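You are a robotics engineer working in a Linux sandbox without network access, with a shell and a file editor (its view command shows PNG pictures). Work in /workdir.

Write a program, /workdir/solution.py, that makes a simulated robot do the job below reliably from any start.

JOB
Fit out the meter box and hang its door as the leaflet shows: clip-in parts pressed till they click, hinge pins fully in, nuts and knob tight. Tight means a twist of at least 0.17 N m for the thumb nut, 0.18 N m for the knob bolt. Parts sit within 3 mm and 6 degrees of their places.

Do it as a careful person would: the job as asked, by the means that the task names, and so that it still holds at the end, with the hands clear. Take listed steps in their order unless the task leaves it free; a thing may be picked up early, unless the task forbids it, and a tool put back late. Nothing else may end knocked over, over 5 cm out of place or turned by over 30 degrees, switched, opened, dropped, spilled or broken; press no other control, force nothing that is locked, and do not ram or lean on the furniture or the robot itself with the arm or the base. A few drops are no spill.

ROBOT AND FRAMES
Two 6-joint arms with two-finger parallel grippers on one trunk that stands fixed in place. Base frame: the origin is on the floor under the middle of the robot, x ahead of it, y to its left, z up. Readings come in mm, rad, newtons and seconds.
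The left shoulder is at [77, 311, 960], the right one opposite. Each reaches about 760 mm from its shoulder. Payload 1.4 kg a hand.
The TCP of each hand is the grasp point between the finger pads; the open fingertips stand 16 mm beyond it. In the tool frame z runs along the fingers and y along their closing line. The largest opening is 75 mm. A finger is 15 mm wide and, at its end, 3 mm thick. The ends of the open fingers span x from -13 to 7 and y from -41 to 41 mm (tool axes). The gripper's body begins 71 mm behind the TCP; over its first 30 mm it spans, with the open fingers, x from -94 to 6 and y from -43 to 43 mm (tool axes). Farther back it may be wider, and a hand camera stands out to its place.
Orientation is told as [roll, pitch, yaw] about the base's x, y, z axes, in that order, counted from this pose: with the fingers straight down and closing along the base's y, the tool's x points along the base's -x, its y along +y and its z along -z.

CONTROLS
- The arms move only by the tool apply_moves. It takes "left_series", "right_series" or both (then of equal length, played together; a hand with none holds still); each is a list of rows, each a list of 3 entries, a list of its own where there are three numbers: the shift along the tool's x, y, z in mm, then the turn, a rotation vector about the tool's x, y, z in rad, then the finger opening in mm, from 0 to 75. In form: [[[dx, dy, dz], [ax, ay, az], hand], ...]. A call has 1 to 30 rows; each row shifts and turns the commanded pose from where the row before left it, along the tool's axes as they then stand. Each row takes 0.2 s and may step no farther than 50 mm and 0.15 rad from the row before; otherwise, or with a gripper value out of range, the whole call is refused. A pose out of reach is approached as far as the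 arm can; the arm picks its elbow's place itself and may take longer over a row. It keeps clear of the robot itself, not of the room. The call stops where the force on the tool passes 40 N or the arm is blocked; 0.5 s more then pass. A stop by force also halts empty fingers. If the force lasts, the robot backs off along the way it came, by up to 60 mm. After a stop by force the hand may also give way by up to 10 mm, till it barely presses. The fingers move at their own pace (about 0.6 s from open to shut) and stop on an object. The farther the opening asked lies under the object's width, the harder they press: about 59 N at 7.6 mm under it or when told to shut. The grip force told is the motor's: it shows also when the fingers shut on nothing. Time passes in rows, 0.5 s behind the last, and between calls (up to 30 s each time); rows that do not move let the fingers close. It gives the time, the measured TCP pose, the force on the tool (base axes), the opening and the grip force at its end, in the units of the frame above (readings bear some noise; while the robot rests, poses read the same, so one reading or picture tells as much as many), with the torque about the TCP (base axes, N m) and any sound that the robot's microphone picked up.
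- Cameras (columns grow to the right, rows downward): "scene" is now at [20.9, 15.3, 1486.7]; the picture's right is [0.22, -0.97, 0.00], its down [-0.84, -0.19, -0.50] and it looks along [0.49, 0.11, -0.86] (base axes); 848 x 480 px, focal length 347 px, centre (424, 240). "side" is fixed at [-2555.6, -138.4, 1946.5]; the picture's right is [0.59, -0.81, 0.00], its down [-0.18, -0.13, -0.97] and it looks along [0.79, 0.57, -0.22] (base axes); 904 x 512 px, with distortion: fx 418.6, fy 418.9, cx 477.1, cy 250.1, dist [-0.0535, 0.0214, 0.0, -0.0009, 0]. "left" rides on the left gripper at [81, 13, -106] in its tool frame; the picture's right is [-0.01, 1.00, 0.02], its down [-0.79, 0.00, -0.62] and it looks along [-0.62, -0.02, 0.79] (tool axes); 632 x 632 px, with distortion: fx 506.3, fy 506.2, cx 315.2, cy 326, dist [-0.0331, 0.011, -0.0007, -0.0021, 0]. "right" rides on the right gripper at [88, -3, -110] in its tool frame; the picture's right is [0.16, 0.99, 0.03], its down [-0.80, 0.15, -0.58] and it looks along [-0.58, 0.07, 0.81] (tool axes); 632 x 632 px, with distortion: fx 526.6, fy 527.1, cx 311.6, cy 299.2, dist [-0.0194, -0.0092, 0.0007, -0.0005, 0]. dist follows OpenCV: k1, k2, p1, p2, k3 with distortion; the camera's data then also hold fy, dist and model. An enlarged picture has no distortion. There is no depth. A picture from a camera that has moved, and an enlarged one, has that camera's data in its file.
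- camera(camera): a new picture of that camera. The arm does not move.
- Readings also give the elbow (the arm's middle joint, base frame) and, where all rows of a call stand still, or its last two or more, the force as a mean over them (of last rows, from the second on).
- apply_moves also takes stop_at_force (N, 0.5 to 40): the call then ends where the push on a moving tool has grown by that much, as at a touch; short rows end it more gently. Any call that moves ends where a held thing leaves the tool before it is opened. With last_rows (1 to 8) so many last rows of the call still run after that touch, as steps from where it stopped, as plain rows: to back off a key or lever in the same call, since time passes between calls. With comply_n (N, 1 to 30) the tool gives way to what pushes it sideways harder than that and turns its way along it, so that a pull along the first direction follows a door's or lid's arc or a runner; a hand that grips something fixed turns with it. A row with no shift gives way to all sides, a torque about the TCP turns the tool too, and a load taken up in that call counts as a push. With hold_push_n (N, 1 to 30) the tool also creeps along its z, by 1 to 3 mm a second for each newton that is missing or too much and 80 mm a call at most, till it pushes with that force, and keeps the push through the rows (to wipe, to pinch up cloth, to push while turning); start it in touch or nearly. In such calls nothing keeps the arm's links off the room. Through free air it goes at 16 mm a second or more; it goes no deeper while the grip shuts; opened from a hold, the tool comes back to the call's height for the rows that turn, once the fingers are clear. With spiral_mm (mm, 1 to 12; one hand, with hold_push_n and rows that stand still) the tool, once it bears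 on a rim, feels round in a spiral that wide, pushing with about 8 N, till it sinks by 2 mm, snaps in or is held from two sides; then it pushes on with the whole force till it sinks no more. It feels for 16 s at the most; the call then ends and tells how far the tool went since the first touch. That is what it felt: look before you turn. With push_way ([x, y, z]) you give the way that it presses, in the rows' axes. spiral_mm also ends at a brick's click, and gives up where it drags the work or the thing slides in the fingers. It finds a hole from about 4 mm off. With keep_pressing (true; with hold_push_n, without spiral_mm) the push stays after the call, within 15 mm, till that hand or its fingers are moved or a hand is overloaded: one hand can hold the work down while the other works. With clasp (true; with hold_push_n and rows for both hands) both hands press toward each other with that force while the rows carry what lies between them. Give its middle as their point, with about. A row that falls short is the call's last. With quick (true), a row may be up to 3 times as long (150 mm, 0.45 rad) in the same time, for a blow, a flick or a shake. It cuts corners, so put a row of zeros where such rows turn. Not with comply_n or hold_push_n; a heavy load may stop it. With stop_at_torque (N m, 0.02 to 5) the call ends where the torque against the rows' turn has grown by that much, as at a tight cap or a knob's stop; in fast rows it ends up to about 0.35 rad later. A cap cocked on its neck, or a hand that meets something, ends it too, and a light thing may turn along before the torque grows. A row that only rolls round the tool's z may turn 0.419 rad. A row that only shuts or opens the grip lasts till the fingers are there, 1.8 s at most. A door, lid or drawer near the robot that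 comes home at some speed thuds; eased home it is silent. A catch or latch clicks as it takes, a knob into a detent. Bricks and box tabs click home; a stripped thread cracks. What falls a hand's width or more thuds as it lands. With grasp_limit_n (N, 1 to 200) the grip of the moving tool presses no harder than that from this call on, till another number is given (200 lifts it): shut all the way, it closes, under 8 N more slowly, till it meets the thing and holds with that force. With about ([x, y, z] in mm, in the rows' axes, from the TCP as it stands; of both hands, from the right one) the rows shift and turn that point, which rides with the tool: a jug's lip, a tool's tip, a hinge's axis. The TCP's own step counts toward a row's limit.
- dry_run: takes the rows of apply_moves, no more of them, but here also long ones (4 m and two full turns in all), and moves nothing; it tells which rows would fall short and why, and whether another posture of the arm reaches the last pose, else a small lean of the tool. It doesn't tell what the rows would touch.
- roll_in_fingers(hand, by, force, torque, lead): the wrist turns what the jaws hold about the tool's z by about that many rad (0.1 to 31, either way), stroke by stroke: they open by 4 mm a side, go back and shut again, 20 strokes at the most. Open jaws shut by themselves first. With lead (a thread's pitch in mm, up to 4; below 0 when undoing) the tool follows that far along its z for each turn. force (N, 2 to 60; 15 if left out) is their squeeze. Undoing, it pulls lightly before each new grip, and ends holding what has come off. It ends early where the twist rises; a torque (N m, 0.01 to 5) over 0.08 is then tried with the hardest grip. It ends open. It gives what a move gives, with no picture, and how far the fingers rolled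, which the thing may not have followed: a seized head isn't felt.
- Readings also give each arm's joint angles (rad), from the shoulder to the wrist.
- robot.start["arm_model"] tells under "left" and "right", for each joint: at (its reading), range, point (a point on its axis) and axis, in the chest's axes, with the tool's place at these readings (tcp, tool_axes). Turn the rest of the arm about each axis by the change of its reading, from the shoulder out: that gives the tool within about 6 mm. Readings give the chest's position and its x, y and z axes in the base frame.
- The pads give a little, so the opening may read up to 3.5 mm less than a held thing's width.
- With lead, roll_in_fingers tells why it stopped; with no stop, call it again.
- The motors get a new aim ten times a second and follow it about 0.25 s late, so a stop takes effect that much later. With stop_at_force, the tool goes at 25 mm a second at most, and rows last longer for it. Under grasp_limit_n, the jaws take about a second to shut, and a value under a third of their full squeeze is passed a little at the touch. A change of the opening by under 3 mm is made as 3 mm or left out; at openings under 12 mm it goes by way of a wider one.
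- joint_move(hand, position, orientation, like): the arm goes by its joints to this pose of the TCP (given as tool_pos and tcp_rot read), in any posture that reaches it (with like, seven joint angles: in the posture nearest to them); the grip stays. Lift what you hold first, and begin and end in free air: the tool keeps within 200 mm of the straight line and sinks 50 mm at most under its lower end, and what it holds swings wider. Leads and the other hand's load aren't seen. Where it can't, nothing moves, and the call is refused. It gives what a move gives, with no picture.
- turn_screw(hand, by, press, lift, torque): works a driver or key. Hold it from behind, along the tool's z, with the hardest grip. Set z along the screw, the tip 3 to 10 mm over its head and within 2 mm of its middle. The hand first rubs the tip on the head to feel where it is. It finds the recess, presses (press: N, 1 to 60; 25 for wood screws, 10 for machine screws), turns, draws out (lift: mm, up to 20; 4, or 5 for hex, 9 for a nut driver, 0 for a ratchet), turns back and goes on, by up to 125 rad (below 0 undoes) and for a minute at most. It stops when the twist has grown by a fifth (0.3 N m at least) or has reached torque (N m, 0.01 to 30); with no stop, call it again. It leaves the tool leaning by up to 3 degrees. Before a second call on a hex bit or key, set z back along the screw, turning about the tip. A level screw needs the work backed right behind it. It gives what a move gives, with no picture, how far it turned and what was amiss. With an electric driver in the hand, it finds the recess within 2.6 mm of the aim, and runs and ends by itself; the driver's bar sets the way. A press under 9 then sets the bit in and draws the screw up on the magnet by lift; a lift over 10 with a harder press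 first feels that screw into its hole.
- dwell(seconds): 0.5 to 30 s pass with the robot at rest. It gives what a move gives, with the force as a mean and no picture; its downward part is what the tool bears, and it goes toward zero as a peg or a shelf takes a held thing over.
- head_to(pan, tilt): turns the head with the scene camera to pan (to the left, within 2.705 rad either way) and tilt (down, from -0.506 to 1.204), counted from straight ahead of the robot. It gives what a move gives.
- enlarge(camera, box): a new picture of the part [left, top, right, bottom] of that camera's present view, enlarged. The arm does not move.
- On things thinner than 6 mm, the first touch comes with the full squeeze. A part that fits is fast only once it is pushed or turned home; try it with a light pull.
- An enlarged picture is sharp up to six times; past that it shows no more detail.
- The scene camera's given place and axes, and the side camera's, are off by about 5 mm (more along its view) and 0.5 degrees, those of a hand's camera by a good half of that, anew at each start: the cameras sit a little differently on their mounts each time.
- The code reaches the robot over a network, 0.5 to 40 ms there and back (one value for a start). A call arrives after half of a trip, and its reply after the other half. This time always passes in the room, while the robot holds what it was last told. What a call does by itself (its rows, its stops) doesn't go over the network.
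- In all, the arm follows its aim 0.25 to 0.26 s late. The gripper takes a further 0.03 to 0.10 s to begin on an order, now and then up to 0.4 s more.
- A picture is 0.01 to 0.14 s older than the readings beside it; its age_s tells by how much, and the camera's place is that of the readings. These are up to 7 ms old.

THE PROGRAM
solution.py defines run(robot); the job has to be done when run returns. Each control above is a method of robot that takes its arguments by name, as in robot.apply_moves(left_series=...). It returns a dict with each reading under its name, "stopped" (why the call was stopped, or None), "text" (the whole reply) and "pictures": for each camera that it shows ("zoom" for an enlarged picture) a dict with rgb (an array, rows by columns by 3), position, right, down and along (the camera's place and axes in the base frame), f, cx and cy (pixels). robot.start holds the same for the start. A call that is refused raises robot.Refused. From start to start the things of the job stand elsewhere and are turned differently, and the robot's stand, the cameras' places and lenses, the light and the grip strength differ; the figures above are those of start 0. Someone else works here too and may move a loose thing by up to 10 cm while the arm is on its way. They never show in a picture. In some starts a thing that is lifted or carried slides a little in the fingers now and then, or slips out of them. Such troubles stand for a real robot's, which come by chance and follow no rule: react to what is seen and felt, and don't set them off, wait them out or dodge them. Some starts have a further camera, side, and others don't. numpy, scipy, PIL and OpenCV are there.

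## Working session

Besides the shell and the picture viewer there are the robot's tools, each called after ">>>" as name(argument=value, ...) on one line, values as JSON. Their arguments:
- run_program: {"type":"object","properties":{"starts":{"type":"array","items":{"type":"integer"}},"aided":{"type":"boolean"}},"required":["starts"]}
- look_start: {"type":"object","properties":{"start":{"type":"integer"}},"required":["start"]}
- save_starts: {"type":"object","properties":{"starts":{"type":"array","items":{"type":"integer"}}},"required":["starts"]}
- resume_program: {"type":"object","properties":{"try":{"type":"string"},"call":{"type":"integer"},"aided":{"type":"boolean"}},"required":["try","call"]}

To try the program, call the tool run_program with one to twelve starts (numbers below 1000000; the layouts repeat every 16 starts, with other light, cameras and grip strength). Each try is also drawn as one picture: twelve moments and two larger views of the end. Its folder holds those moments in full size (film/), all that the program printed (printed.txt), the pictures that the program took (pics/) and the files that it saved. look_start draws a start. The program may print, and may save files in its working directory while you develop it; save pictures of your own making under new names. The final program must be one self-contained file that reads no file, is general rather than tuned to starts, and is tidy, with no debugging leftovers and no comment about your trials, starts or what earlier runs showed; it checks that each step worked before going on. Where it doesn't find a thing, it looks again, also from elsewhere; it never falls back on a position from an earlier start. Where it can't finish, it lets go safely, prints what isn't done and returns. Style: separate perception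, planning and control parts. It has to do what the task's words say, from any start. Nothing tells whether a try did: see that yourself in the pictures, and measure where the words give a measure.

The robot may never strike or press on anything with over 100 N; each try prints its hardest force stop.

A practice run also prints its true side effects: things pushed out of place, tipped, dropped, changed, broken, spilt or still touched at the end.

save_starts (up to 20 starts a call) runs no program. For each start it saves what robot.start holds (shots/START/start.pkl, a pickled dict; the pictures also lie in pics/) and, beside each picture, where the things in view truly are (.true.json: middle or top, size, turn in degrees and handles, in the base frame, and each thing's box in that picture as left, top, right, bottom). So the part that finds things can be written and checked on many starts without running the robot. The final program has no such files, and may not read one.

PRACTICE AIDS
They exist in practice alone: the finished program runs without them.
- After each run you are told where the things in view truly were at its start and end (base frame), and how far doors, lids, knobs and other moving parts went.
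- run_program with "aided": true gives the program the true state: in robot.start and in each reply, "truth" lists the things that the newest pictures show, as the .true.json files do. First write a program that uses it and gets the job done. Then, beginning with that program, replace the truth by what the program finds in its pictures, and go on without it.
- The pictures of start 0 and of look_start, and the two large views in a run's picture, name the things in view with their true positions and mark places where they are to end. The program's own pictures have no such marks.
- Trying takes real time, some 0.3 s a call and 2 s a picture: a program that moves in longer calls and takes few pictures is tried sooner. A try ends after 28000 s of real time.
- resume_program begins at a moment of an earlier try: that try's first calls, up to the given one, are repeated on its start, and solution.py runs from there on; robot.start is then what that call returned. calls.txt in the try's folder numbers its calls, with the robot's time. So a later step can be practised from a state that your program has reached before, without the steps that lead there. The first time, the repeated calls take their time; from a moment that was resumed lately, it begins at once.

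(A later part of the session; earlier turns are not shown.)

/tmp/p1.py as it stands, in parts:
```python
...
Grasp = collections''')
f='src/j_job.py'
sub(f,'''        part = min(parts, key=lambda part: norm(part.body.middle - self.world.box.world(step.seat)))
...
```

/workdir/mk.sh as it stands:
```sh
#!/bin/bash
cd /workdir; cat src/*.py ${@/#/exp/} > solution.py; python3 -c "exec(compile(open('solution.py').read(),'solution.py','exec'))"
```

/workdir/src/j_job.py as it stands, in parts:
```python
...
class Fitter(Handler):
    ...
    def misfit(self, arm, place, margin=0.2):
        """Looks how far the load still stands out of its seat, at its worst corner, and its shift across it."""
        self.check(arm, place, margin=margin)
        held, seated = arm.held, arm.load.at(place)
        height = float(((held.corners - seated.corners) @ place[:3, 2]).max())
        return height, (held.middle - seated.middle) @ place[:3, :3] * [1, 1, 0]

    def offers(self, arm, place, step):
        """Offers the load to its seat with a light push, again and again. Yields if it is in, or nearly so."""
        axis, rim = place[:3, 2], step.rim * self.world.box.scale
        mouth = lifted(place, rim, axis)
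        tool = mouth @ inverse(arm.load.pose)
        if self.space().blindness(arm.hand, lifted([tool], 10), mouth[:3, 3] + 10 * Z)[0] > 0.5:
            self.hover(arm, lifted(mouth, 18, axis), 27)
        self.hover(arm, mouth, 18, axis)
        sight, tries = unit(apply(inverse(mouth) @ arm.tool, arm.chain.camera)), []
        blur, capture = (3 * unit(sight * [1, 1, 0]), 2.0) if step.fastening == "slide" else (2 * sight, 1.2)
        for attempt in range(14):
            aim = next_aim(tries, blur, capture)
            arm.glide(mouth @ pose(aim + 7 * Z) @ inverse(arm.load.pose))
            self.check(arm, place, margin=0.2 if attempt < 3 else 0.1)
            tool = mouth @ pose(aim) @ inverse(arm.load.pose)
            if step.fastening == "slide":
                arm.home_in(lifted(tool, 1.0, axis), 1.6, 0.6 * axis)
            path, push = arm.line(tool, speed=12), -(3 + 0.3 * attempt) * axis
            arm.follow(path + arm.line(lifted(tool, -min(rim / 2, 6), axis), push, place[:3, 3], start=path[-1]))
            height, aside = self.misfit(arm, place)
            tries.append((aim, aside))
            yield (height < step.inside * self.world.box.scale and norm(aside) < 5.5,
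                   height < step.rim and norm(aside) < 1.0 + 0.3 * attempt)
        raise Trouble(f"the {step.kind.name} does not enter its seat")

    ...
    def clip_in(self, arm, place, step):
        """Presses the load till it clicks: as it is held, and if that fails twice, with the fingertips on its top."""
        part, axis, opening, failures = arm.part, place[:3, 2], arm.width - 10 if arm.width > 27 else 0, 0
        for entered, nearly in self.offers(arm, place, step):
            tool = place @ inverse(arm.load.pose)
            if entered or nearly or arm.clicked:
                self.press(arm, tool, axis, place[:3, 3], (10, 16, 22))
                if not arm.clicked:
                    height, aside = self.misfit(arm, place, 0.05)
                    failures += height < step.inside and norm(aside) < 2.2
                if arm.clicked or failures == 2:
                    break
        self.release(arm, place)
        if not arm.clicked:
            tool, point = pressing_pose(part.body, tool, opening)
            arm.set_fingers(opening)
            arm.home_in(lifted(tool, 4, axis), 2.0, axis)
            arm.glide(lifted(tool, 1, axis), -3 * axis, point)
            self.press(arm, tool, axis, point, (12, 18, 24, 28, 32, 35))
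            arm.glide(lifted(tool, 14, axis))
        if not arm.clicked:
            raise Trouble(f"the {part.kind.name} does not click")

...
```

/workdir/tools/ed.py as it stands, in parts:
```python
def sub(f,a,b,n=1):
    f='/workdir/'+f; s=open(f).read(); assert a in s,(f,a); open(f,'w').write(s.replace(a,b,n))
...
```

```bash
cd /workdir && cat src/i_handling.py
```

```text
# ======================================================================================
# Control, part 2: picking parts up, carrying them and setting them down.
# ======================================================================================

class Handler:
    """Moves parts about with one hand at a time, while the other one is parked."""

    def __init__(self, robot):
        self.robot, self.world = robot, World(robot)
        self.calibration = self.world.calibration
        self.arms = {hand: Arm(robot, hand, self.calibration) for hand in HANDS}
        self.latest_pick, self.random = None, np.random.default_rng(0)

    def get_bearings(self):
        """Finds the box, learns from views of it how each arm's readings err, and finds the parts."""
        world = self.world
        for hand, arm in self.arms.items():
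            arm.command = PARKED[hand]
            arm.get_in_step()
        world.find_box()
        for hand, arm in self.arms.items():
            arm.opening, seen = 30.0, 0
            tools = viewing_poses(self.calibration.mount(hand), world.box, world.box.world((0, 0, 20)), 335)
            for joints in unlike_postures(arm.chain, tools, 14):
                if seen < 7:
                    arm.fly([arm.joints, joints])
                    view = world.hand_view(arm)
                    if seen < 3:
                        world.sight_fingers(arm, view)
                    if world.sight(arm, view, world.box.middle, 0.38):
                        world.note_grey(view, hand)
                        seen += 1
            arm.fly([arm.joints, arm.chain.solve(PARKED[hand])[0]])
            if seen < 4:
                raise Trouble(f"the {hand} camera does not show the box")
        world.take_stock()

    def space(self, *without):
        return Space(self.world.relief(*without), self.world.home, {hand: arm.chain for hand, arm in self.arms.items()})

    def travel(self, arm, tool):
        """Goes through the air to a pose, clear of what stands on the bench."""
        arm.get_in_step(only_if_lost=bool(arm.part))
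        goal = arm.chain.reach_for(tool)
        corners = self.space().route(arm.hand, arm.target, goal, max(arm.opening, arm.width), arm.load)
        if not corners:
            raise Trouble("there is no free way")
        arm.fly(corners)

    def park(self, *arms):
        for arm in arms or self.arms.values():
            if gap(arm.tool, PARKED[arm.hand])[0] > 60:
                self.travel(arm, PARKED[arm.hand])

    def call_up(self, hand):
        """Parks the other arm, and uses the free view that this gives to see whether the box has moved."""
        other = self.arms[HANDS[hand == "left"]]
        if gap(other.tool, PARKED[other.hand])[0] > 60:
            self.park()
            self.world.track_jig()
        return self.arms[hand]

    def pick(self, part, grasp, away):
        """Looks at a part from close by, takes it and shifts it away. Gives the arm, or None if the grasp won't do."""
        world, arm, self.latest_pick = self.world, self.call_up(grasp.hand), (part, grasp)
        tool = part.body.pose @ grasp.tool
        arm.opening, up = self.space(part).roomy_opening(arm.hand, tool, grasp.width)[0], way_out(tool)
        rise = max(part.body.corners[:, 2].max() + 12 - apply(tool, (0, 0, FINGERTIP))[2], 22)
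        self.travel(arm, lifted(tool, rise, up))
        if not self.look_at(arm, part):
            return None
        tool = part.body.pose @ grasp.tool
        opening, room = self.space(part).roomy_opening(arm.hand, tool, grasp.width)
        if room < -1:
            part.failed_grasps.append(grasp)
            return None
        if abs(opening - arm.opening) > 2.5:
            arm.set_fingers(opening)
        if gap(arm.tool, lifted(tool, rise, up))[0] > 2.5:
            arm.glide(lifted(tool, rise - 4, up))
        self.straddle(arm, part, grasp)
        arm.set_fingers(0)
        if not -4.5 < arm.width - grasp.width < 3:
            raise Trouble(f"the fingers shut to {arm.width} mm on the {grasp.width:.1f} mm of the {part.kind.name}")
        arm.take(part, centred(inverse(arm.tool) @ part.body.pose, inverse(grasp.tool)))
        tool = arm.tool
        arm.glide(shifted(tool, away))
        if (arm.tool - tool)[:3, 3] @ unit(away) < 0.3 * norm(away):
            arm.glide(tool)
            self.release(arm, tool @ arm.load.pose)
            raise Stuck(f"the {part.kind.name} does not come away")
        if not world.sight_load(arm, world.hand_view(arm), 2.0, 0.12):
            raise Trouble(f"the {part.kind.name} sits badly in the fingers")
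        return arm

    def straddle(self, arm, part, grasp):
        """Brings the open fingers round a part, and looks whether they are."""
        for tolerance in (2.3, 2.8, 3.5):
            tool = part.body.pose @ grasp.tool
            arm.home_in(tool, 1.6, way_out(tool))
            view = self.world.hand_view(arm)
            self.world.sight(arm, view, part.body.middle)
            self.world.sight_part(arm, view, part)
            if gap(arm.tool, part.body.pose @ grasp.tool)[0] < tolerance:
                return
        raise Trouble(f"the fingers don't get round the {part.kind.name}")

    def hover(self, arm, place, height, axis=Z):
        """Carries the load to over a place, and looks how hand and load stand."""
        self.travel(arm, lifted(place @ inverse(arm.load.pose), height, axis))
        self.check(arm, place, 1.0, 0.12)

    def check(self, arm, place, doubt=0.3, margin=0.2):
        view = self.world.hand_view(arm)
        self.world.sight(arm, view, place[:3, 3])
        if not self.world.sight_load(arm, view, doubt, margin):
            raise Trouble(f"the {arm.part.kind.name} has slipped in the fingers")

    def release(self, arm, place):
        """Lets go of the load at a place and draws back."""
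        tool, held = arm.tool, arm.load.at(place)
        arm.set_fingers(self.space().roomy_opening(arm.hand, tool, arm.width + 2)[0])
        arm.drop().settle(held)
        arm.glide(lifted(tool, 15, way_out(tool)))
        arm.rise(max(held.corners[:, 2].max() + 14 - apply(arm.tool, (0, 0, FINGERTIP))[2], 8))

    def lower(self, arm, place):
        tool = place @ inverse(arm.load.pose)
        path = arm.line(tool, speed=20)
        arm.follow(path + arm.line(tool, -(arm.weight + 0.8) * Z, place[:3, 3], start=path[-1]))
        self.release(arm, shifted(place, (arm.held.pose - place)[:3, 3] * [1, 1, 0]))

    def put(self, arm, place):
        part = arm.part
        self.hover(arm, place, HOVER)
        self.lower(arm, place)
        self.look_at(arm, part)

    def look_at(self, arm, part):
        """Corrects the places of a lying part and of its neighbours. Tells whether it lay where it was expected."""
        world, view = self.world, self.world.hand_view(arm)
        world.sight(arm, view, part.body.middle)
        spot, as_expected = part.body.middle, world.sight_part(arm, view, part)
        if as_expected:
            part.settle(part.body)
            as_expected = world.sight_attitude(arm, view, part)
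        else:
            part.lose()
            world.find_missing(world.finder(view, arm.hand))
        if not part.body:
            part.elusive, part.blanks = True, part.blanks + [spot] * part.elusive
            raise Trouble(f"the {part.kind.name} is no longer where it was")
        for other in world.parts:
            if other is not part and other.body and not other.fitted and other.body.distance(part.body.middle) < 45:
                world.sight_part(arm, view, other)
        return as_expected

    def search(self):
        """Looks with the hands for the parts that the head doesn't make out: where they may be, then all over."""
        world = self.world
        for part in world.parts:
            bodies = [body for body in (part.trace, part.hunch and part.hunch.body) if body]
            for spots in ([body.middle for body in bodies], world.box.world(HIDING_PLACES)):
                for hand, spot in itertools.product(HANDS, spots):
                    if not part.body:
                        with contextlib.suppress(Trouble):
                            self.peer(hand, part, spot)

    def peer(self, hand, part, spot):
        """Looks at a spot from two sides, unless the part turns up sooner."""
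        world, space = self.world, self.space()
        spot = np.append(spot[:2], max(space.relief.height(spot, -6), space.relief.bench) + 8)
        far = any(other.kind.large and not other.body for other in world.parts)
        tools = viewing_poses(self.calibration.mount(hand), world.box, spot, 340 if far else 230)
        good = (space.blindness(hand, tools, spot) < 0.1) & (np.abs(tools[:, 1, 3] - ARM_BASE[hand][1]) < 460)
        for joints in unlike_postures(space.chains[hand], tools[good], 2):
            if not part.body:
                arm = self.call_up(hand)
                arm.opening = 60.0
                self.travel(arm, arm.chain.forward(joints))
                view = world.hand_view(arm)
                world.sight(arm, view, spot)
                world.find_missing(world.finder(view, hand))

    def stops(self, part, near, stands=None):
        """The places where a part may be set down."""
        box, relief = self.world.box, self.space(part).relief
        if part.kind.large:
            return wide_resting_places(part.kind, box, self.world.home, relief)
        return resting_places(part.kind, box, relief, near, stands)

    def get_clear(self, arm):
        """After trouble: eases off, sets down what the hand still holds and parks it."""
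        arm.get_in_step(only_if_lost=True)
        if gap(arm.tool, PARKED[arm.hand])[0] < 60 and not arm.part:
            return
        if arm.torques.any():
            arm.fly([arm.target, arm.joints])
        if arm.part and (arm.width < 0.5 * arm.grip or arm.part.fitted):
            arm.drop()
        if not arm.part and arm.width > 3:
            arm.set_fingers(max(arm.opening, arm.width + 8))
        arm.rise(35)
        if arm.part:
            self.set_aside(arm)
        self.park(arm)

    def set_aside(self, arm):
        """Sets the load down within easy reach, not at the same place each time; if need be, tilted."""
        for stands in (None, [arm.held.pose[:3, :3]], [TOOL_DOWN @ arm.load.pose[:3, :3]]):
            places = np.reshape(self.stops(arm.part, arm.held.middle, stands), (-1, 1, 4, 4))
            places = (places @ arm.part.kind.alike).reshape(-1, 4, 4)
            tools = places @ inverse(arm.load.pose)
            costs = self.space().pose_costs(arm.hand, arm.joints, tools, arm.width + 8)
            if costs.min() < 2500:
                break
        best = np.argmin(costs + self.random.uniform(0, 300, len(costs)))
        self.travel(arm, lifted(tools[best], HOVER))
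        self.lower(arm, places[best])

    def bring(self, part, goals, approach=HOVER * Z):
        """Takes a part in a grasp that suits one of some places, setting it down on the way if need be.

        The places are in the box's frame. Gives the arm and the place that it suits, in the room.
        """
        for _ in range(7):
            box = self.world.box
            planner = Planner(part.kind, box.scale, self.space(part), part.failed_grasps)
            choices = (self.stops(part, part.body.middle, stands) for stands in (part.kind.stands, part.kind.rests))
            transfers = (planner.first_transfer(part.body.pose, box.pose @ goals, stops, approach) for stops in choices)
            if not (transfer := next(filter(None, transfers), None)):
                break
            way = (transfer.place - part.body.pose)[:3, 3]
            seated = transfer.final and norm(way) < norm(approach) and norm(cross(way, unit(approach))) < 4
            arm = self.pick(part, transfer.grasp, approach if seated else HOVER * Z)
            place = self.world.box.pose @ inverse(box.pose) @ transfer.place
            if arm and transfer.final:
                return arm, place
            if arm:
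                self.put(arm, place)
        part.balks += 1
        if part.balks % 2 == 0 and not part.kind.large:
            self.nudge(part)
        part.lose()
        self.search()
        raise Trouble(f"no grasp takes the {part.kind.name} to its place")

    def nudge(self, part):
        """Draws a part a little way toward more room, with the shut fingertips on its top."""
        hand, tool, shift = dragging_stroke(part.body, self.space(part), self.random)
        arm = self.call_up(hand)
        arm.opening = 0.0
        self.travel(arm, lifted(tool, 15))
        self.world.sight(arm, self.world.hand_view(arm), part.body.middle)
        arm.home_in(lifted(tool, 4), 2.0)
        arm.glide(tool, -3 * Z)
        arm.glide(shifted(tool, shift), 1.5 * unit(shift) - 3 * Z, speed=15)
        part.settle(part.body.at(shifted(part.body.pose, shift)))
        arm.rise(25)

    def strays(self):
        """The small parts that would not ride safely on the board: off it, on its edge, or apt to roll or fall."""
        box, parts = self.world.box, self.world.parts

        def astray(part):
            (x, y, _), height = box.local(part.body.middle), box.local(part.body.corners)[:, 2].min() - BOARD_TOP
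            unsteady = part.kind is KNOB or part.kind.round and abs(part.body.pose[2, 2]) < 0.9
            return height < -4 or y < BOARD_Y[0] + 5 or abs(x) > BOARD_X[1] - 5 or unsteady and height < 10

        return [part for part in parts if part.body and not (part.kind.large or part.fitted) and astray(part)]

    def put_on_board(self, part):
        places = resting_places(part.kind, self.world.box, self.space(part).relief, part.body.middle)
        upright = [place for place in places if place[2, 2] > 0.9]
        self.put(*self.bring(part, inverse(self.world.box.pose) @ (upright or places)))

    def slide_jig(self, offset, tolerance, may_pull=False):
        """Slides the box on its board, with both hands on its front wall, to some way before its first place."""
        home, spots = self.world.home, np.array([(x, -101, 0) for x in WALL_GRIPS])
        goal = home.at(home.pose @ pose(-offset * Y))
        for leeway in (0, 0, 3, 8, 18):
            box = self.world.box
            aside, ahead, _ = (goal.middle - box.middle) @ box.pose[:3, :3]
            if (abs(ahead) if may_pull else ahead) < tolerance + leeway:
                return
            way = box.pose[:3, :3] @ unit([np.clip(aside / abs(ahead), -0.22, 0.22), np.sign(ahead), 0])
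            self.shove(way, (goal.world(spots) - box.world(spots)) @ way, ahead < 0)
        raise Trouble("the board does not slide")

    def shove(self, way, lengths, pulling):
        """Pushes or pulls the places of the front wall that the hands take, each by its length, or till one slips."""
        box, contact, arms, firsts, lasts = self.world.box, WALL_CONTACT[pulling], list(self.arms.values()), [], []
        self.park()
        for arm, x, length in zip(arms, WALL_GRIPS, lengths):
            firsts.append(wall_pose(arm.chain, box, x, pulling))
            lasts.append(wall_pose(arm.chain, box.at(shifted(box.pose, length * way)), x, pulling))
            arm.opening, before = 0.0, shifted(firsts[-1], -7 * way)
            self.travel(arm, before @ pose(-45 * Z) if pulling else lifted(before, 35))
            self.world.sight(arm, self.world.hand_view(arm), before[:3, 3])
            arm.glide(before)
        gone, force, lags, steers, astray = 0.0, 3.0, lengths, np.zeros((2, 3)), np.zeros((2, 3))
        overrun = min(20 if pulling else 9, lengths.mean() / 2)
        try:
            while gone < lengths.mean() - overrun and force < 22 and astray[:, 2].max() < 22:
                share = min((gone + 8) / lengths.mean(), 1)
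                forces = force + np.clip(0.4 * (lags - lags.mean()), -0.3 * force, 0.3 * force)
                tools = [blend(first, last, share) for first, last in zip(firsts, lasts)]
                drive({arm: arm.line(tool, push * way + steer, apply(tool, contact), speed=15)
                       for arm, tool, push, steer in zip(arms, tools, forces, steers)})
                moved = np.array([apply(arm.tool, contact) - apply(first, contact) for arm, first in zip(arms, firsts)])
                reached, astray = moved @ way - 0.1 * forces, moved - np.outer(moved @ way, way)
                force = max(force + np.clip(0.2 * (share * lengths - reached).mean(), -1.5, 1.5), 2)
                steers = np.clip(steers - (0.08, 0.08, 0.15) * astray, (-3, -3, -8), (3, 3, 0))
                gone, lags = max(reached.mean(), 0), lengths - reached
        finally:
            drive({arm: arm.line(shifted(arm.tool, -10 * way)) for arm in arms})
            self.world.move_jig(pose(gone * way))
            for arm in arms:
                arm.fly([arm.target, arm.chain.reach_for(lifted(arm.tool @ pose(-12 * Z), 42))])
            self.park()
            self.world.track_jig(20.0)


def centred(found, planned):
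    """Where a part comes to sit in the tool's frame, once the closing fingers have squared and centred it."""
    middle = apply(found @ inverse(planned), PAD_MIDDLE)
    square = turned(found, rotvec(swing(found[:3, :3] @ planned[1, :3], Y)), middle)
    return shifted(square, -middle[1] * Y)
```

```bash
cd /workdir && cat src/f_world.py && cat exp/dev3.py && cat exp/p1.py
```

```text
# ======================================================================================
# Perception, part 4: the state of the bench.
# ======================================================================================

HEAD_PAN, HEAD_TILT, TILE = 0.08, 0.92, np.array([159, 90])
SURE, LIKELY, POSSIBLE = 0.2, 0.1, -0.03
KIT = ((DOOR, 1), (FUSE_BOARD, 1), (METER, 1), (WINDOW, 1), (KNOB, 1), (SWITCH, 1), (COVER, 1), (CARRIER, 3), (LINK, 1),
       (CABLE_GROMMET, 2), (EARTH_GROMMET, 1), (NUT, 2), (PIN, 2))


class Trouble(Exception):
    """Something was not found, or an action did not come out as it should."""


class Stuck(Trouble):
    """A part could not be lifted."""


class Part:
    """One part of the kit: where it is (None while that is not known) and the step that has fitted it, if any.

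    It is `elusive` from a fall or a vain look on, till it is seen from close by. `trace` is where it was last known
    to be, `blanks` are the spots where it was then sought in vain, and `hunch` is the best doubtful guess at it.
    `balks` counts the times that no grasp would do for it.
    """

    def __init__(self, kind):
        self.kind, self.failed_grasps, self.balks, self.elusive, self.blanks = kind, [], 0, False, []
        self.body = self.fitted = self.trace = self.hunch = None

    def lose(self):
        self.body, self.trace, self.hunch = None, self.trace if self.elusive else self.body, None

    def settle(self, body):
        self.body, self.elusive, self.blanks = body, False, []

    def doubt(self, body):
        """How much it speaks against a guess that it lies far from the trace, or at a blank."""
        far = ramp(norm((body.middle - self.trace.middle)[:2]), 130, 350) if self.trace else 0
        return 0.15 * far + 0.15 * sum(norm(body.middle - blank) < 20 for blank in self.blanks)


def jig_of(box):
    """The box, and the board and the pins' rack that it is joined to."""
    return [box, Body(BOARD, box.pose, box.scale), Body(RACK_SHAPE, box.pose, box.scale)]


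def fit_jig(view, box, across, along, lean, turn):
    """Fits the jig to a view, given the doubts across and along the line of sight, in its lean and in its turn."""
    doubt = spread([across, across, along], 0, frame(Y, box.middle - view.eye)) + spread(0, [lean, lean, turn])
    return align([view], jig_of(box), doubt, limit=1200)


def guess_box(view):
    """Where the box most likely stands in a view of the whole bench."""
    places = itertools.product(range(450, 771, 80), range(-240, 321, 80), range(-105, -74, 5))
    hits = [slide(view, Body(BOX, pose((x, y, 765), rot(Z * yaw * DEG)), 0.96), 14) for x, y, yaw in places]
    boxes = [box.at(shifted(box.pose, farther * unit(box.middle - view.eye)))
             for _, box in sorted(hits, key=lambda hit: -hit[0])[:6] for farther in (-50, -25, 0, 25, 50)]
    fit, box = max(((fit_jig(view, box, 5, 14, 0.01, 0.04), box) for box in boxes), key=lambda pair: pair[0].score)
    return box.at(fit.motion @ box.pose)


class World:
    """Keeps track of the box on its board and of the parts, by the head's and the hands' cameras."""

    def __init__(self, robot):
        self.robot, self.parts, self.home, self.greys = robot, [], None, {}
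        start = robot.start
        self.calibration = Calibration({
            hand: inverse(pose_from_reading(start[hand + "_tool_pos"], start[hand + "_tcp_rot"]))
            @ camera_pose(start["pictures"][hand]) for hand in HANDS})

    @property
    def box(self):
        return self.calibration.box

    @property
    def jig(self):
        return jig_of(self.box)

    def bodies(self, *without):
        return self.jig + [part.body for part in self.parts if part.body and part not in without]

    def relief(self, *without):
        return bench_relief(self.home, self.bodies(*without))

    def whole_view(self):
        return View(self.robot.camera(camera="scene")["pictures"]["scene"])

    def scene_view(self, points):
        """A sharp view from the head of the region round some points."""
        pixels = self.overview.project(points)
        low, high = np.clip([pixels.min(0) - 6, pixels.max(0) + 6], 0, self.overview.size)
        counts = np.maximum(np.ceil((high - low) / (TILE - 1)), 1).astype(int)
        first = np.clip((low + high - counts * (TILE - 1)) / 2, 0, None).astype(int)
        corners = [np.minimum(first + index * (TILE - 1), self.overview.size - TILE) for index in np.ndindex(*counts)]
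        tiles = [self.robot.enlarge(camera="scene", box=[*c.tolist(), *(c + TILE).tolist()]) for c in corners]
        return View(stitch([tile["pictures"]["zoom"] for tile in tiles]), self.calibration.mount("scene"))

    def hand_view(self, arm):
        reply = self.robot.camera(camera=arm.hand)
        picture = reply["pictures"][arm.hand]
        arm.listen(reply)
        arm.note_pose(camera_pose(picture) @ inverse(self.calibration.mounts[arm.hand]))
        view = View(picture, arm.tool @ self.calibration.mount(arm.hand))
        view.blockers = [Body(gripper_shape(round(arm.width)), arm.tool)] + ([arm.held] if arm.part else [])
        return view

    def find_box(self):
        """Turns the head to the bench and finds the box."""
        for pan, tilt in ((0, 0), (0.12, -0.05), (-0.12, 0.05)):
            self.robot.head_to(pan=HEAD_PAN + pan, tilt=HEAD_TILT + tilt)
            view = self.overview = self.whole_view()
            self.calibration.mounts["scene"] = view.pose
            box = self.calibration.box = guess_box(view)
            sharp = self.scene_view(self.jig[1].corners)
            box = box.at(fit_jig(sharp.reduced(2), box, 1.5, 5, 0.008, 0.004).motion @ box.pose)
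            fit = fit_jig(sharp, box, 2, 2, 0.004, 0.004)
            if fit.score > 0.3:
                twist = pose_twist(fit.motion @ box.pose @ inverse(self.box.pose), fit.pivot)
                fit = Fit(twist, fit.pivot, fit.score, fit.information, fit.samples)
                return self.calibration.learn(self._among_jig("scene"), sharp, fit, spread(0.3, 0.001))
        raise Trouble("the box was not found")

    def _among_jig(self, camera, arm=None):
        """A function that gives a camera's pose among the jig's bodies as they now stand, by the filter's state."""
        then = self.box

        def place():
            now, eye = self.box, (arm.tool if arm else np.eye(4)) @ self.calibration.mount(camera)
            return then.place(pose(now.local(eye[:3, 3]), now.pose[:3, :3].T @ eye[:3, :3]))

        return place

    def sight_fingers(self, arm, view):
        """Learns from the empty fingers' outline how the camera sits on the hand."""
        view = copy.copy(view)
        view.pose, view.blockers = self.calibration.mount(arm.hand), []
        return self.calibration.observe(lambda: self.calibration.mount(arm.hand), view,
                                        [Body(gripper_shape(round(arm.width, 1)), np.eye(4))], np.zeros(3),
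                                        spread(0.3, 0.01), 0.35)

    def sight(self, arm, view, pivot, least=0.3):
        """Learns from the things in a hand's view where the hand is. Tells whether they were recognised."""
        self.calibration.wander(arm.hand, 30)
        camera = self._among_jig(arm.hand, arm)
        view.move_to(camera())
        firm, loose = self._firm_and_loose()
        return self.calibration.observe(camera, view, firm, pivot, spread(0.15, 0.001), least, loose).score >= least

    def sight_part(self, arm, view, part):
        """Corrects a lying part's place, and the hand's height over it, from a view. Tells whether it was there."""
        body, near = part.body, [other for other in self.bodies(part) if other.distance(part.body.middle) < 200]
        turn = min(3.0 / body.radius, 0.1)
        doubt, least = spread([2.2, 2.2, 0.5], [0.25 * turn, 0.25 * turn, 0.8 * turn]), part.kind.least_score
        eye = view.pose
        fit = self.calibration.observe(self._among_jig(arm.hand, arm), view, [body], body.middle, doubt, least, near)
        if fit.score >= least:
            twist = pose_twist(view.pose @ inverse(eye) @ fit.motion, body.middle)
            twist = np.linalg.solve(fit.information + np.linalg.inv(doubt @ doubt.T), fit.information @ twist)
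            part.body = body.at(twist_pose(twist, body.middle) @ body.pose)
        return fit.score >= least

    def sight_attitude(self, arm, view, part):
        """Corrects which way up a grommet or nut lies, since all ways look much alike. Tells whether it was right."""
        rival = part.kind.rests is ROUND_RESTS and self.finder(view, arm.hand).rival(
            part.kind, part.body, self.bodies(part), self.relief(part))
        part.body = rival or part.body
        return not rival

    def sight_depth(self, view, part, axis=Z):
        """Corrects how deep a part sits in its seat. Tells whether it is seen there, or None if the seat is hidden."""
        doubt = spread([0.8, 0.8, 2.5], [0.005, 0.005, 0.22 if part.kind.round else 0.005], frame(X + Y, axis))
        fit = align([view], [part.body], doubt, None, self.bodies(part))
        if fit.samples < 25:
            return None
        if fit.score > part.kind.least_score:
            part.body = part.body.at(shifted(part.body.pose, axis * (fit.twist[:3] @ axis)))
        return fit.score > part.kind.least_score

    def sight_load(self, arm, view, doubt, margin):
        """Corrects how a part sits in the fingers: by about the doubt, or farther if that fits better by a margin.

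        Tells whether the view, as far as it shows the part, agrees.
        """
        tool, held, least = arm.tool, arm.held, arm.part.kind.least_score
        view = copy.copy(view)
        view.blockers = view.blockers[:1]
        lever = {PIN: 400, CABLE_GROMMET: 60, EARTH_GROMMET: 60}.get(arm.part.kind, min(held.radius, 22))

        def fit_within(shift):
            across = spread([shift, min(shift, 0.6), 0.15 * shift ** 2], 0, frame(tool[:3, 1], held.middle - view.eye))
            pivoting = min(shift / lever, 0.12)
            turn = spread(0, np.minimum(pivoting * np.array([0.5, 1, 0.5]), [0.012, 1, 0.012]), tool)
            return align([view], [held], across + turn, apply(tool, PAD_MIDDLE), self.bodies(), 200)

        near, far = fit_within(doubt), fit_within(4.0)
        fit = near if near.score > max(least, far.score - margin) else far
        if fit.score > least and near.samples > 40:
            place = inverse(tool) @ fit.motion @ held.pose
            aside = apply(place, arm.pinched)[1]
            arm.load = held.at(shifted(place, (np.clip(aside, -1, 1) - aside) * Y))
        return fit.score > least or near.samples <= 40

    def take_stock(self):
        """Fixes the box's place as known and finds all the parts."""
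        self.calibration.settle("box", "scene")
        box = self.home = self.box
        self.overview.pose = self.calibration.mount("scene")
        self.parts = [Part(kind) for kind, count in KIT for _ in range(count)]
        racked = [part for part in self.parts if part.kind in (KNOB, PIN)]
        for part, place in zip(racked, (KNOB_IN_RACK, *PINS_IN_RACK)):
            part.body = Body(part.kind.shape, box.place(place), box.scale)
        self.survey()

    def move_jig(self, motion):
        """Notes that the board has slid, with all that is on it."""
        self.calibration.box = self.box.at(motion @ self.box.pose)
        for part in self.parts:
            part.body = part.body and part.body.at(motion @ part.body.pose)

    def track_jig(self, doubt=3.0):
        """Finds from the head how far the board has slid, unless a large part that has fallen hides the box."""
        def found(share):
            firm, loose = self._firm_and_loose()
            level = spread([share, min(share, 15), 0], [0, 0, share / 250])
            fit = (align_widely(view, firm, level, self.box.middle, loose) if share > 5
                   else align([view], firm, level, self.box.middle, loose, limit=1200))
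            if fit.score > 0.3:
                self.move_jig(twist_pose(fit.twist * [1, 1, 0, 0, 0, 1], fit.pivot))
            return fit.score > 0.3

        before = self.box.pose
        for motion in self._slides():
            self.move_jig(motion)
            view = self.scene_view(self.jig[1].corners if doubt > 5 else self.box.corners)
            if found(doubt) and (doubt <= 5 or found(2.0)):
                return
            self.move_jig(before @ inverse(self.box.pose))
            doubt = 8.0
        if all(part.body for part in self.parts if part.kind.large):
            raise Trouble("the box is not seen where it should be")

    def _slides(self):
        """Guesses at how the board has slid: not at all, or else as each large outline on it fits best."""
        yield np.eye(4)
        view = self.whole_view()
        view.pose = self.overview.pose
        for body in self._firm_and_loose()[0]:
            if body.radius > 100:
                turns = [turned(body.pose, yaw * DEG * Z, body.middle) for yaw in range(-16, 17)]
                _, hit = max((slide(view, body.at(turn), 40) for turn in turns), key=lambda hit: hit[0])
                yield hit.pose @ inverse(body.pose)

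    def _firm_and_loose(self):
        return (self.jig + [part.body for part in self.parts if part.body and part.fitted],
                [part.body for part in self.parts if part.body and not part.fitted])

    def finder(self, view, camera):
        return Finder(view, self.box, self.home, self.greys[camera])

    def note_grey(self, view, camera):
        """Notes, from a view of the empty box, how steel looks to a camera."""
        pixels = view.project(self.box.world(np.random.default_rng(0).uniform(BOX.low, BOX.high, (400, 3))))
        seen = view.shows(pixels)
        for body in view.blockers:
            seen &= ~body.hides(view.at_height(pixels, self.box.pose[2, 3]), view.eye)
        if camera not in self.greys and seen.sum() > 100:
            self.greys[camera] = np.median(view.rgb[tuple(pixels[seen, ::-1].astype(int).T)], axis=0)

    def survey(self):
        """Looks over the whole bench for the parts whose place is not known, or that have left it."""
        area = rectangle(2 * BENCH_HALF, (BENCH_FRONT - 10, BOARD_Y[1] + 70), BOARD_TOP)
        view = self.scene_view(np.vstack([self.box.world(area), self.home.world(area)]))
        self.note_grey(view, "scene")
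        finder, earlier = self.finder(view, "scene"), collections.defaultdict(list)
        for part in self.parts:
            if part.body and not part.fitted:
                guess = finder.recheck(part.kind, part.body, self.bodies(part))
                part.body = guess.body
                if guess.score < part.kind.least_score + SURE:
                    part.lose()
                    earlier[part.kind].append(guess)
        for margin in (SURE, POSSIBLE):
            self.find_missing(finder, margin, earlier)

    def find_missing(self, finder, margin=LIKELY, earlier=None):
        """Takes the guesses for missing parts whose score lies by a margin over the least one."""
        for kind in dict.fromkeys(part.kind for part in self.parts if not part.body):
            missing = [part for part in self.parts if part.kind is kind and not part.body]
            small = [part for part in self.parts if not (part.fitted or part.kind.large)]
            ground = self.relief() if any(part.elusive for part in missing) else self.relief(*small)
            guesses = finder.find(kind, missing, self.bodies(), ground, earlier[kind] if earlier else ())
            for part, guess in zip(sorted(missing, key=lambda part: part.elusive), guesses):
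                if guess.score > kind.least_score + (max(margin, LIKELY) if part.elusive else margin):
                    part.body = guess.body
                elif guess.score > (part.hunch.score if part.hunch else 0.1):
                    part.hunch = guess


import pickle, time, os, traceback
np.set_printoptions(precision=2,suppress=True,linewidth=200)
class Spy:
    def __init__(s,r): s.r=r; s.start=r.start; s.Refused=r.Refused; s.n=0; s.truth=[]; s.last=r.start; s.t0=time.time()
    def __getattr__(s,name):
        f=getattr(s.r,name)
        def g(**kw):
            s.n+=1; o=f(**kw)
            if o.get('truth'): s.truth=o['truth']; pickle.dump((s.n,s.truth),open('truth.pkl','ab'))
            if name in('camera','joint_move') and 'heard' in o['text']: log('NOTE',name,re.findall('heard.*',o['text']))
            if 'left_tool_pos' in o:
                s.last=o
                if name=='apply_moves' and note().strip(): log('NOTE',note())
            return o
        return g
SPY=[None]
def stamp(): return f'[{SPY[0].n} {SPY[0].last["clock"]:.0f}s]'
def log(*a): print(stamp(),*a,file=open('log.txt','a'))
def say(*a): print(stamp(),*a,flush=True); log(*a)
def note(): return ' | '.join(l for l in SPY[0].last['text'].split('\n') if not l.startswith(('clock','left','right','chest','head','stops so far')))
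def tr(name): return [(t['centre'],t['yaw'],t['tilt']) for t in SPY[0].truth if t['name']==name]
def drawn(v,bs,name,others=(),zoom=1):
    im=cv2.resize(v.rgb,None,fx=zoom,fy=zoom,interpolation=cv2.INTER_CUBIC)
    if bs:
        e=EdgeSet(v,bs,others,np.zeros(3),3000)
        for u in (e.pixels+.5)*zoom-.5: cv2.circle(im,tuple((u*16).astype(int)),6,(255,0,255),-1,cv2.LINE_AA,4)
    os.makedirs('dbg',exist_ok=True); cv2.imwrite(f'dbg/{SPY[0].n:04d}_{name.replace(" ","_")}.jpg',im[:,:,::-1],[1,85])
_align=align
LAST=[None,None]
def align(*a,**k):
    LAST[:]=_align(*a,**k),LAST[0]; return LAST[0]
def fs(): f=LAST[0]; return f'{f.score:.2f} n{f.samples} {f.twist[:3].round(1)} {(f.twist[3:]/DEG).round(1)}'
def hook(cls,name,after=None,before=None):
    f=getattr(cls,name)
    def g(s,*a,**k):
        if before: before(s,*a,**k)
        r=f(s,*a,**k)
        if after: after(s,r,*a,**k)
        return r
    setattr(cls,name,g)
def off(arm,place,world):
    d=arm.held.pose@inverse(place); R=world.box.pose[:3,:3]; t=pose_twist(d,place[:3,3]); return f'{(t[:3]@R).round(1)} {(t[3:]@R/DEG).round(1)}'
def lean(T): return f'{math.acos(np.clip(-T[2,2],-1,1))/DEG:.0f}'
hook(World,'sight',lambda s,r,arm,view,*a,**k: log('   sight',fs()))
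hook(World,'sight_part',lambda s,r,arm,view,part,*a,**k:(log('   part',part.kind.name,fs()),drawn(view,[part.body],'part_'+part.kind.name)))
hook(World,'sight_depth',lambda s,r,view,part,*a,**k:(log('   depth',part.kind.name,r,fs()),drawn(view,[part.body],'depth_'+part.kind.name,s.bodies(part))))
def _load(s,r,arm,view,*a,**k):
    log('   load',fs(),'w',arm.width,f'near {LAST[1].score:.2f}'); v=copy.copy(view); v.blockers=v.blockers[:1]; drawn(v,[arm.held]+s.jig[:1]+[p.body for p in s.parts if p.fitted and p.body],'load_'+arm.part.kind.name)
hook(World,'sight_load',_load)
Part.elusive=False; Part.balks=0; Part.blanks=[]
hook(World,'sight_attitude',lambda s,r,arm,view,part:r or (say('ATTITUDE',part.kind.name,part.body.pose[:3,2].round(1),[t[2] for t in tr(part.kind.name) if norm(t[0]-part.body.middle)<25]),drawn(view,[part.body],'att_'+part.kind.name)))
hook(Handler,'nudge',lambda s,r,part:say('NUDGED',part.kind.name,part.body.middle.round(),tr(part.kind.name)),lambda s,part:say('NUDGE',part.body.middle.round(),tr(part.kind.name)))
SV=[None]
hook(World,'scene_view',lambda s,r,*a:SV.__setitem__(0,r))
hook(Fitter,'play',lambda s,r,*a:log('  play',round(r,1)))
hook(World,'track_jig',lambda s,r,*a,**k:log('   jig',fs(),s.calibration['box']))
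FD=[None]
hook(World,'finder',lambda s,r,*a:FD.__setitem__(0,r))
hook(World,'survey',lambda s,r,*a:(log('survey missing',[p.kind.name for p in s.parts if not p.body]),drawn(FD[0].view.reduced(2),[p.body for p in s.parts if p.body and not p.fitted],'survey')))
hook(Finder,'recheck',lambda s,r,kind,body,*a:r.score<kind.least_score+.25 and log('   recheck',kind.name,body.middle.round(),round(r.score,2),fs()))
hook(Finder,'find',lambda s,r,kind,*a:log('   find',kind.name,[(round(float(g.score),2),g.body.middle.round()) for g in r]))
hook(Arm,'home_in',lambda s,r,goal,*a,**k:log('   home',(s.tool-goal)[:3,3].round(1)))
ARC=[0]
hook(Arm,'arc',lambda s,r,t,a,ang,*x:ARC.__setitem__(0,ang))
hook(Arm,'follow',lambda s,r,p:(ARC[0]<0 and log(f'   twist {s.twist:.2f} by {ARC[0]/DEG:.0f}',s.width,lean(s.tool),(s.posture.lead/DEG).round(1)),ARC.__setitem__(0,0)))
hook(Fitter,'misfit',lambda s,r,*a:log('  misfit',round(r[0],1),r[1][:2].round(1)))
hook(Arm,'glide',lambda s,r,goal,*a,**k: a and norm(a[0])>5 and log('   push',round(norm(a[0])),(s.tool-goal)[:3,3].round(1),SPY[0].last[s.hand+'_wrist_force']))
hook(Handler,'pick',lambda s,r,part,grasp,*a:say('NO ROOM',part.kind.name) if not r else log('pick',part.kind.name,grasp.hand,f'{grasp.width:.1f} reads {r.width} lean',lean(r.tool),'grip',SPY[0].last[r.hand+'_grip_force'],'tip',apply(inverse(r.load.pose),(0,0,FINGERTIP)).round(1),'plan',apply(grasp.tool,(0,0,FINGERTIP)).round(1)))
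hook(Handler,'check',lambda s,r,arm,place,*a,**k:log('  off',off(arm,place,s.world),'lean',lean(arm.tool)))
def _ti(s,t): say('TROUBLE',str(t)[:100]); log(str(t)[100:],''.join([f'{x.name}:{x.lineno} ' for x in traceback.extract_stack()[-12:-1] if x.name!='g']))
Trouble.__init__=_ti
hook(Fitter,'carry_out',lambda s,r,st:checkpoint(s,st.kind.name))
hook(Fitter,'draw_near',lambda s,r:checkpoint(s,'pulled'),lambda s:checkpoint(s,'bearings'))
hook(Fitter,'clear_up',lambda s,r:(checkpoint(s,'end'),say('home off',s.world.home.local(s.world.box.pose[:3,3])[:2].round(),round((yaw_of(s.world.box.pose)-yaw_of(s.world.home.pose))/DEG,1),f'{time.time()-SPY[0].t0:.0f}s real {time.process_time():.0f}s cpu')))
def _loud(f):
    def g(*a):
        try: return f(*a)
        except Trouble: raise
        except Exception as e: say('CRASH',repr(e)[:100]); log(traceback.format_exc()); raise
    return g
_persist=Fitter.persist
Fitter.persist=lambda s,f,*a:_persist(s,_loud(f),*a)
Fitter.recover=_loud(Fitter.recover); Fitter.get_bearings=_loud(Fitter.get_bearings)
hook(Fitter,'recover',None,lambda s:checkpoint(s,'',True))
_run=run
def run(robot): SPY[0]=Spy(robot); _run(SPY[0])
class Pk(pickle.Pickler):
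    def persistent_id(s,o):
        if isinstance(o,Spy): return 'SPY'
        if isinstance(o,(Kind,Shape,type)):
            for k,v in globals().items():
                if v is o: return k
                if isinstance(v,Kind) and v.shape is o: return k+'.shape'
class Un(pickle.Unpickler):
    def persistent_load(s,k): return SPY[0] if k=='SPY' else eval(k)
def checkpoint(h,tag='',quiet=False):
    with open(f'state{SPY[0].n}.pkl','wb') as f: Pk(f).dump(h.__dict__)
    log('SAVED' if quiet else 'CHECKPOINT',tag,f'{time.time()-SPY[0].t0:.0f}s real {time.process_time():.0f}s cpu')
def restore(robot,run,n):
    SPY[0]=Spy(robot); h=Fitter.__new__(Fitter); h.__dict__.update(Un(open(f'/workdir/runs/{run}/state{n}.pkl','rb')).load()); SPY[0].n=n; return h

_drive=drive
def drive(paths):
    _drive(paths)
    if len(paths)==2:
        import sys; L=sys._getframe(1).f_locals
        if 'forces' in L:
            R=L['box'].pose[:3,:3]; mv=[(apply(a.tool,L['contact'])-apply(f,L['contact']))@R for a,f in zip(L['arms'],L['firsts'])]
            log('   shove',L['lengths'].round(),(L['way']@R)[0].round(2),'F',L['forces'].round(1),'st',(L['steers']@R)[:,0].round(1),'mv',*np.round(mv),'f',*[(-np.array(SPY[0].last[h+'_wrist_force'])@R).round() for h in HANDS],tr('case door')[:1])
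RG=np.random.default_rng(5); SP=set()
def spoil(s,r,arm,place,height,axis=None):
    if height==18 and arm.part not in SP:
        SP.add(arm.part); sg=RG.choice([-1,1]); ray=unit(arm.load.middle-arm.chain.camera)
        arm.load=arm.load.at(shifted(turned(arm.load.pose,RG.choice([-1,1])*5*DEG*Y,arm.load.middle),sg*4.0*ray)); log('SPOILT',sg)
hook(Handler,'hover',spoil)
def run(robot):
    h=restore(robot,'053_start75',826); w=h.world
    for st in STEPS[6:13]: h.persist(h.carry_out,st)
    say('done')
```

```bash
cd /workdir && PYTHONPATH=. python3 - <<'E'
from tools.ed import *
sub('src/j_job.py','margin=0.2 if attempt < 3 else 0.1)','margin=0.2 if attempt < 3 else 0.06)',1)
sub('src/j_job.py','self.misfit(arm, place, 0.05)','self.misfit(arm, place, 0.02)',1)
E
cat tools/ed.py; grep -n "margin" src/j_job.py; ./mk.sh dev3.py p1.py
```

```text
def sub(f,a,b,n=1):
    f='/workdir/'+f; s=open(f).read(); assert a in s,(f,a); open(f,'w').write(s.replace(a,b,n))
def cut(f,a,b,new):
    """replace from the start of a up to (not including) b"""
    f='/workdir/'+f; s=open(f).read(); i=s.index(a); j=s.index(b,i+1) if b else len(s); open(f,'w').write(s[:i]+new+s[j:])
118:    def misfit(self, arm, place, margin=0.2):
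120:        self.check(arm, place, margin=margin)
138:            self.check(arm, place, margin=0.2 if attempt < 3 else 0.06)
```

>>> resume_program(try="053_start75", call=826, aided=true)

```text
start 75: the program ran to its end; ended at 1847 s after 309 calls; force stops 1, the hardest at 40 N; side effects: meter parts board hangs over the edge; the hand isn't clear of meter dial; picture: runs/058_start75/film.png
truly, at the start (base frame, mm): fuse board middle [682.0, -81.0, 769.0], turned 86.0 degrees; case door middle [576.0, 460.0, 780.0], turned 99.0 degrees; hinge pin middle [382.0, 512.0, 781.0], turned 99.0 degrees; hinge pin middle [427.0, 517.0, 781.0], turned 99.0 degrees; cable grommet middle [353.0, 386.0, 758.0], turned -83.0 degrees; cable grommet middle [384.0, 70.0, 754.0], turned -168.0 degrees; earth grommet middle [417.0, 191.0, 768.0], turned -127.0 degrees; thumb nut middle [425.0, 258.0, 768.0], turned -95.0 degrees; thumb nut middle [401.0, -32.0, 754.0], turned -51.0 degrees; fuse carrier middle [479.0, -76.0, 775.0], turned -7.0 degrees; fuse carrier middle [431.0, -128.0, 767.0], turned 118.0 degrees; neutral link middle [453.0, -201.0, 769.0], turned -95.0 degrees; main switch middle [570.0, -221.0, 769.0], turned -150.0 degrees; electric meter middle [552.0, -38.0, 776.0], turned 5.0 degrees; terminal cover middle [555.0, -140.0, 768.0], turned 139.0 degrees; sight window middle [437.0, 66.0, 766.0], turned 113.0 degrees
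truly, at the end (base frame, mm): fuse board middle [503.0, 151.0, 788.0], turned -88.0 degrees; case door middle [495.0, 438.0, 780.0], turned 95.0 degrees; cable grommet middle [418.0, 65.0, 776.0], turned 0.0 degrees; cable grommet middle [411.0, 231.0, 776.0], turned -48.0 degrees; earth grommet middle [412.0, 188.0, 776.0], turned 26.0 degrees; thumb nut middle [464.0, 237.0, 790.0], turned -1.0 degrees; thumb nut middle [472.0, 63.0, 790.0], turned -83.0 degrees; fuse carrier middle [530.0, 62.0, 803.0], turned -88.0 degrees; fuse carrier middle [529.0, 93.0, 802.0], turned 92.0 degrees; fuse carrier middle [527.0, 123.0, 803.0], turned -88.0 degrees; neutral link middle [469.0, 115.0, 792.0], turned -87.0 degrees; main switch middle [523.0, 236.0, 801.0], turned -88.0 degrees; electric meter middle [504.0, 179.0, 799.0], turned -88.0 degrees; terminal cover middle [475.0, 177.0, 797.0], turned -88.0 degrees; sight window middle [327.0, 56.0, 766.0], turned 109.0 degrees; meter case middle [484.0, 151.0, 803.0], turned -88.0 degrees
[902 1523s] TROUBLE stopped in row 1 (left hand): the force on the tool passed its limit at 40 N (the readings are from 
[968 1600s] TROUBLE stopped in row 11 (right hand): the held thing left the tool; the commanded pose is now the measured
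[1135 1847s] done
```

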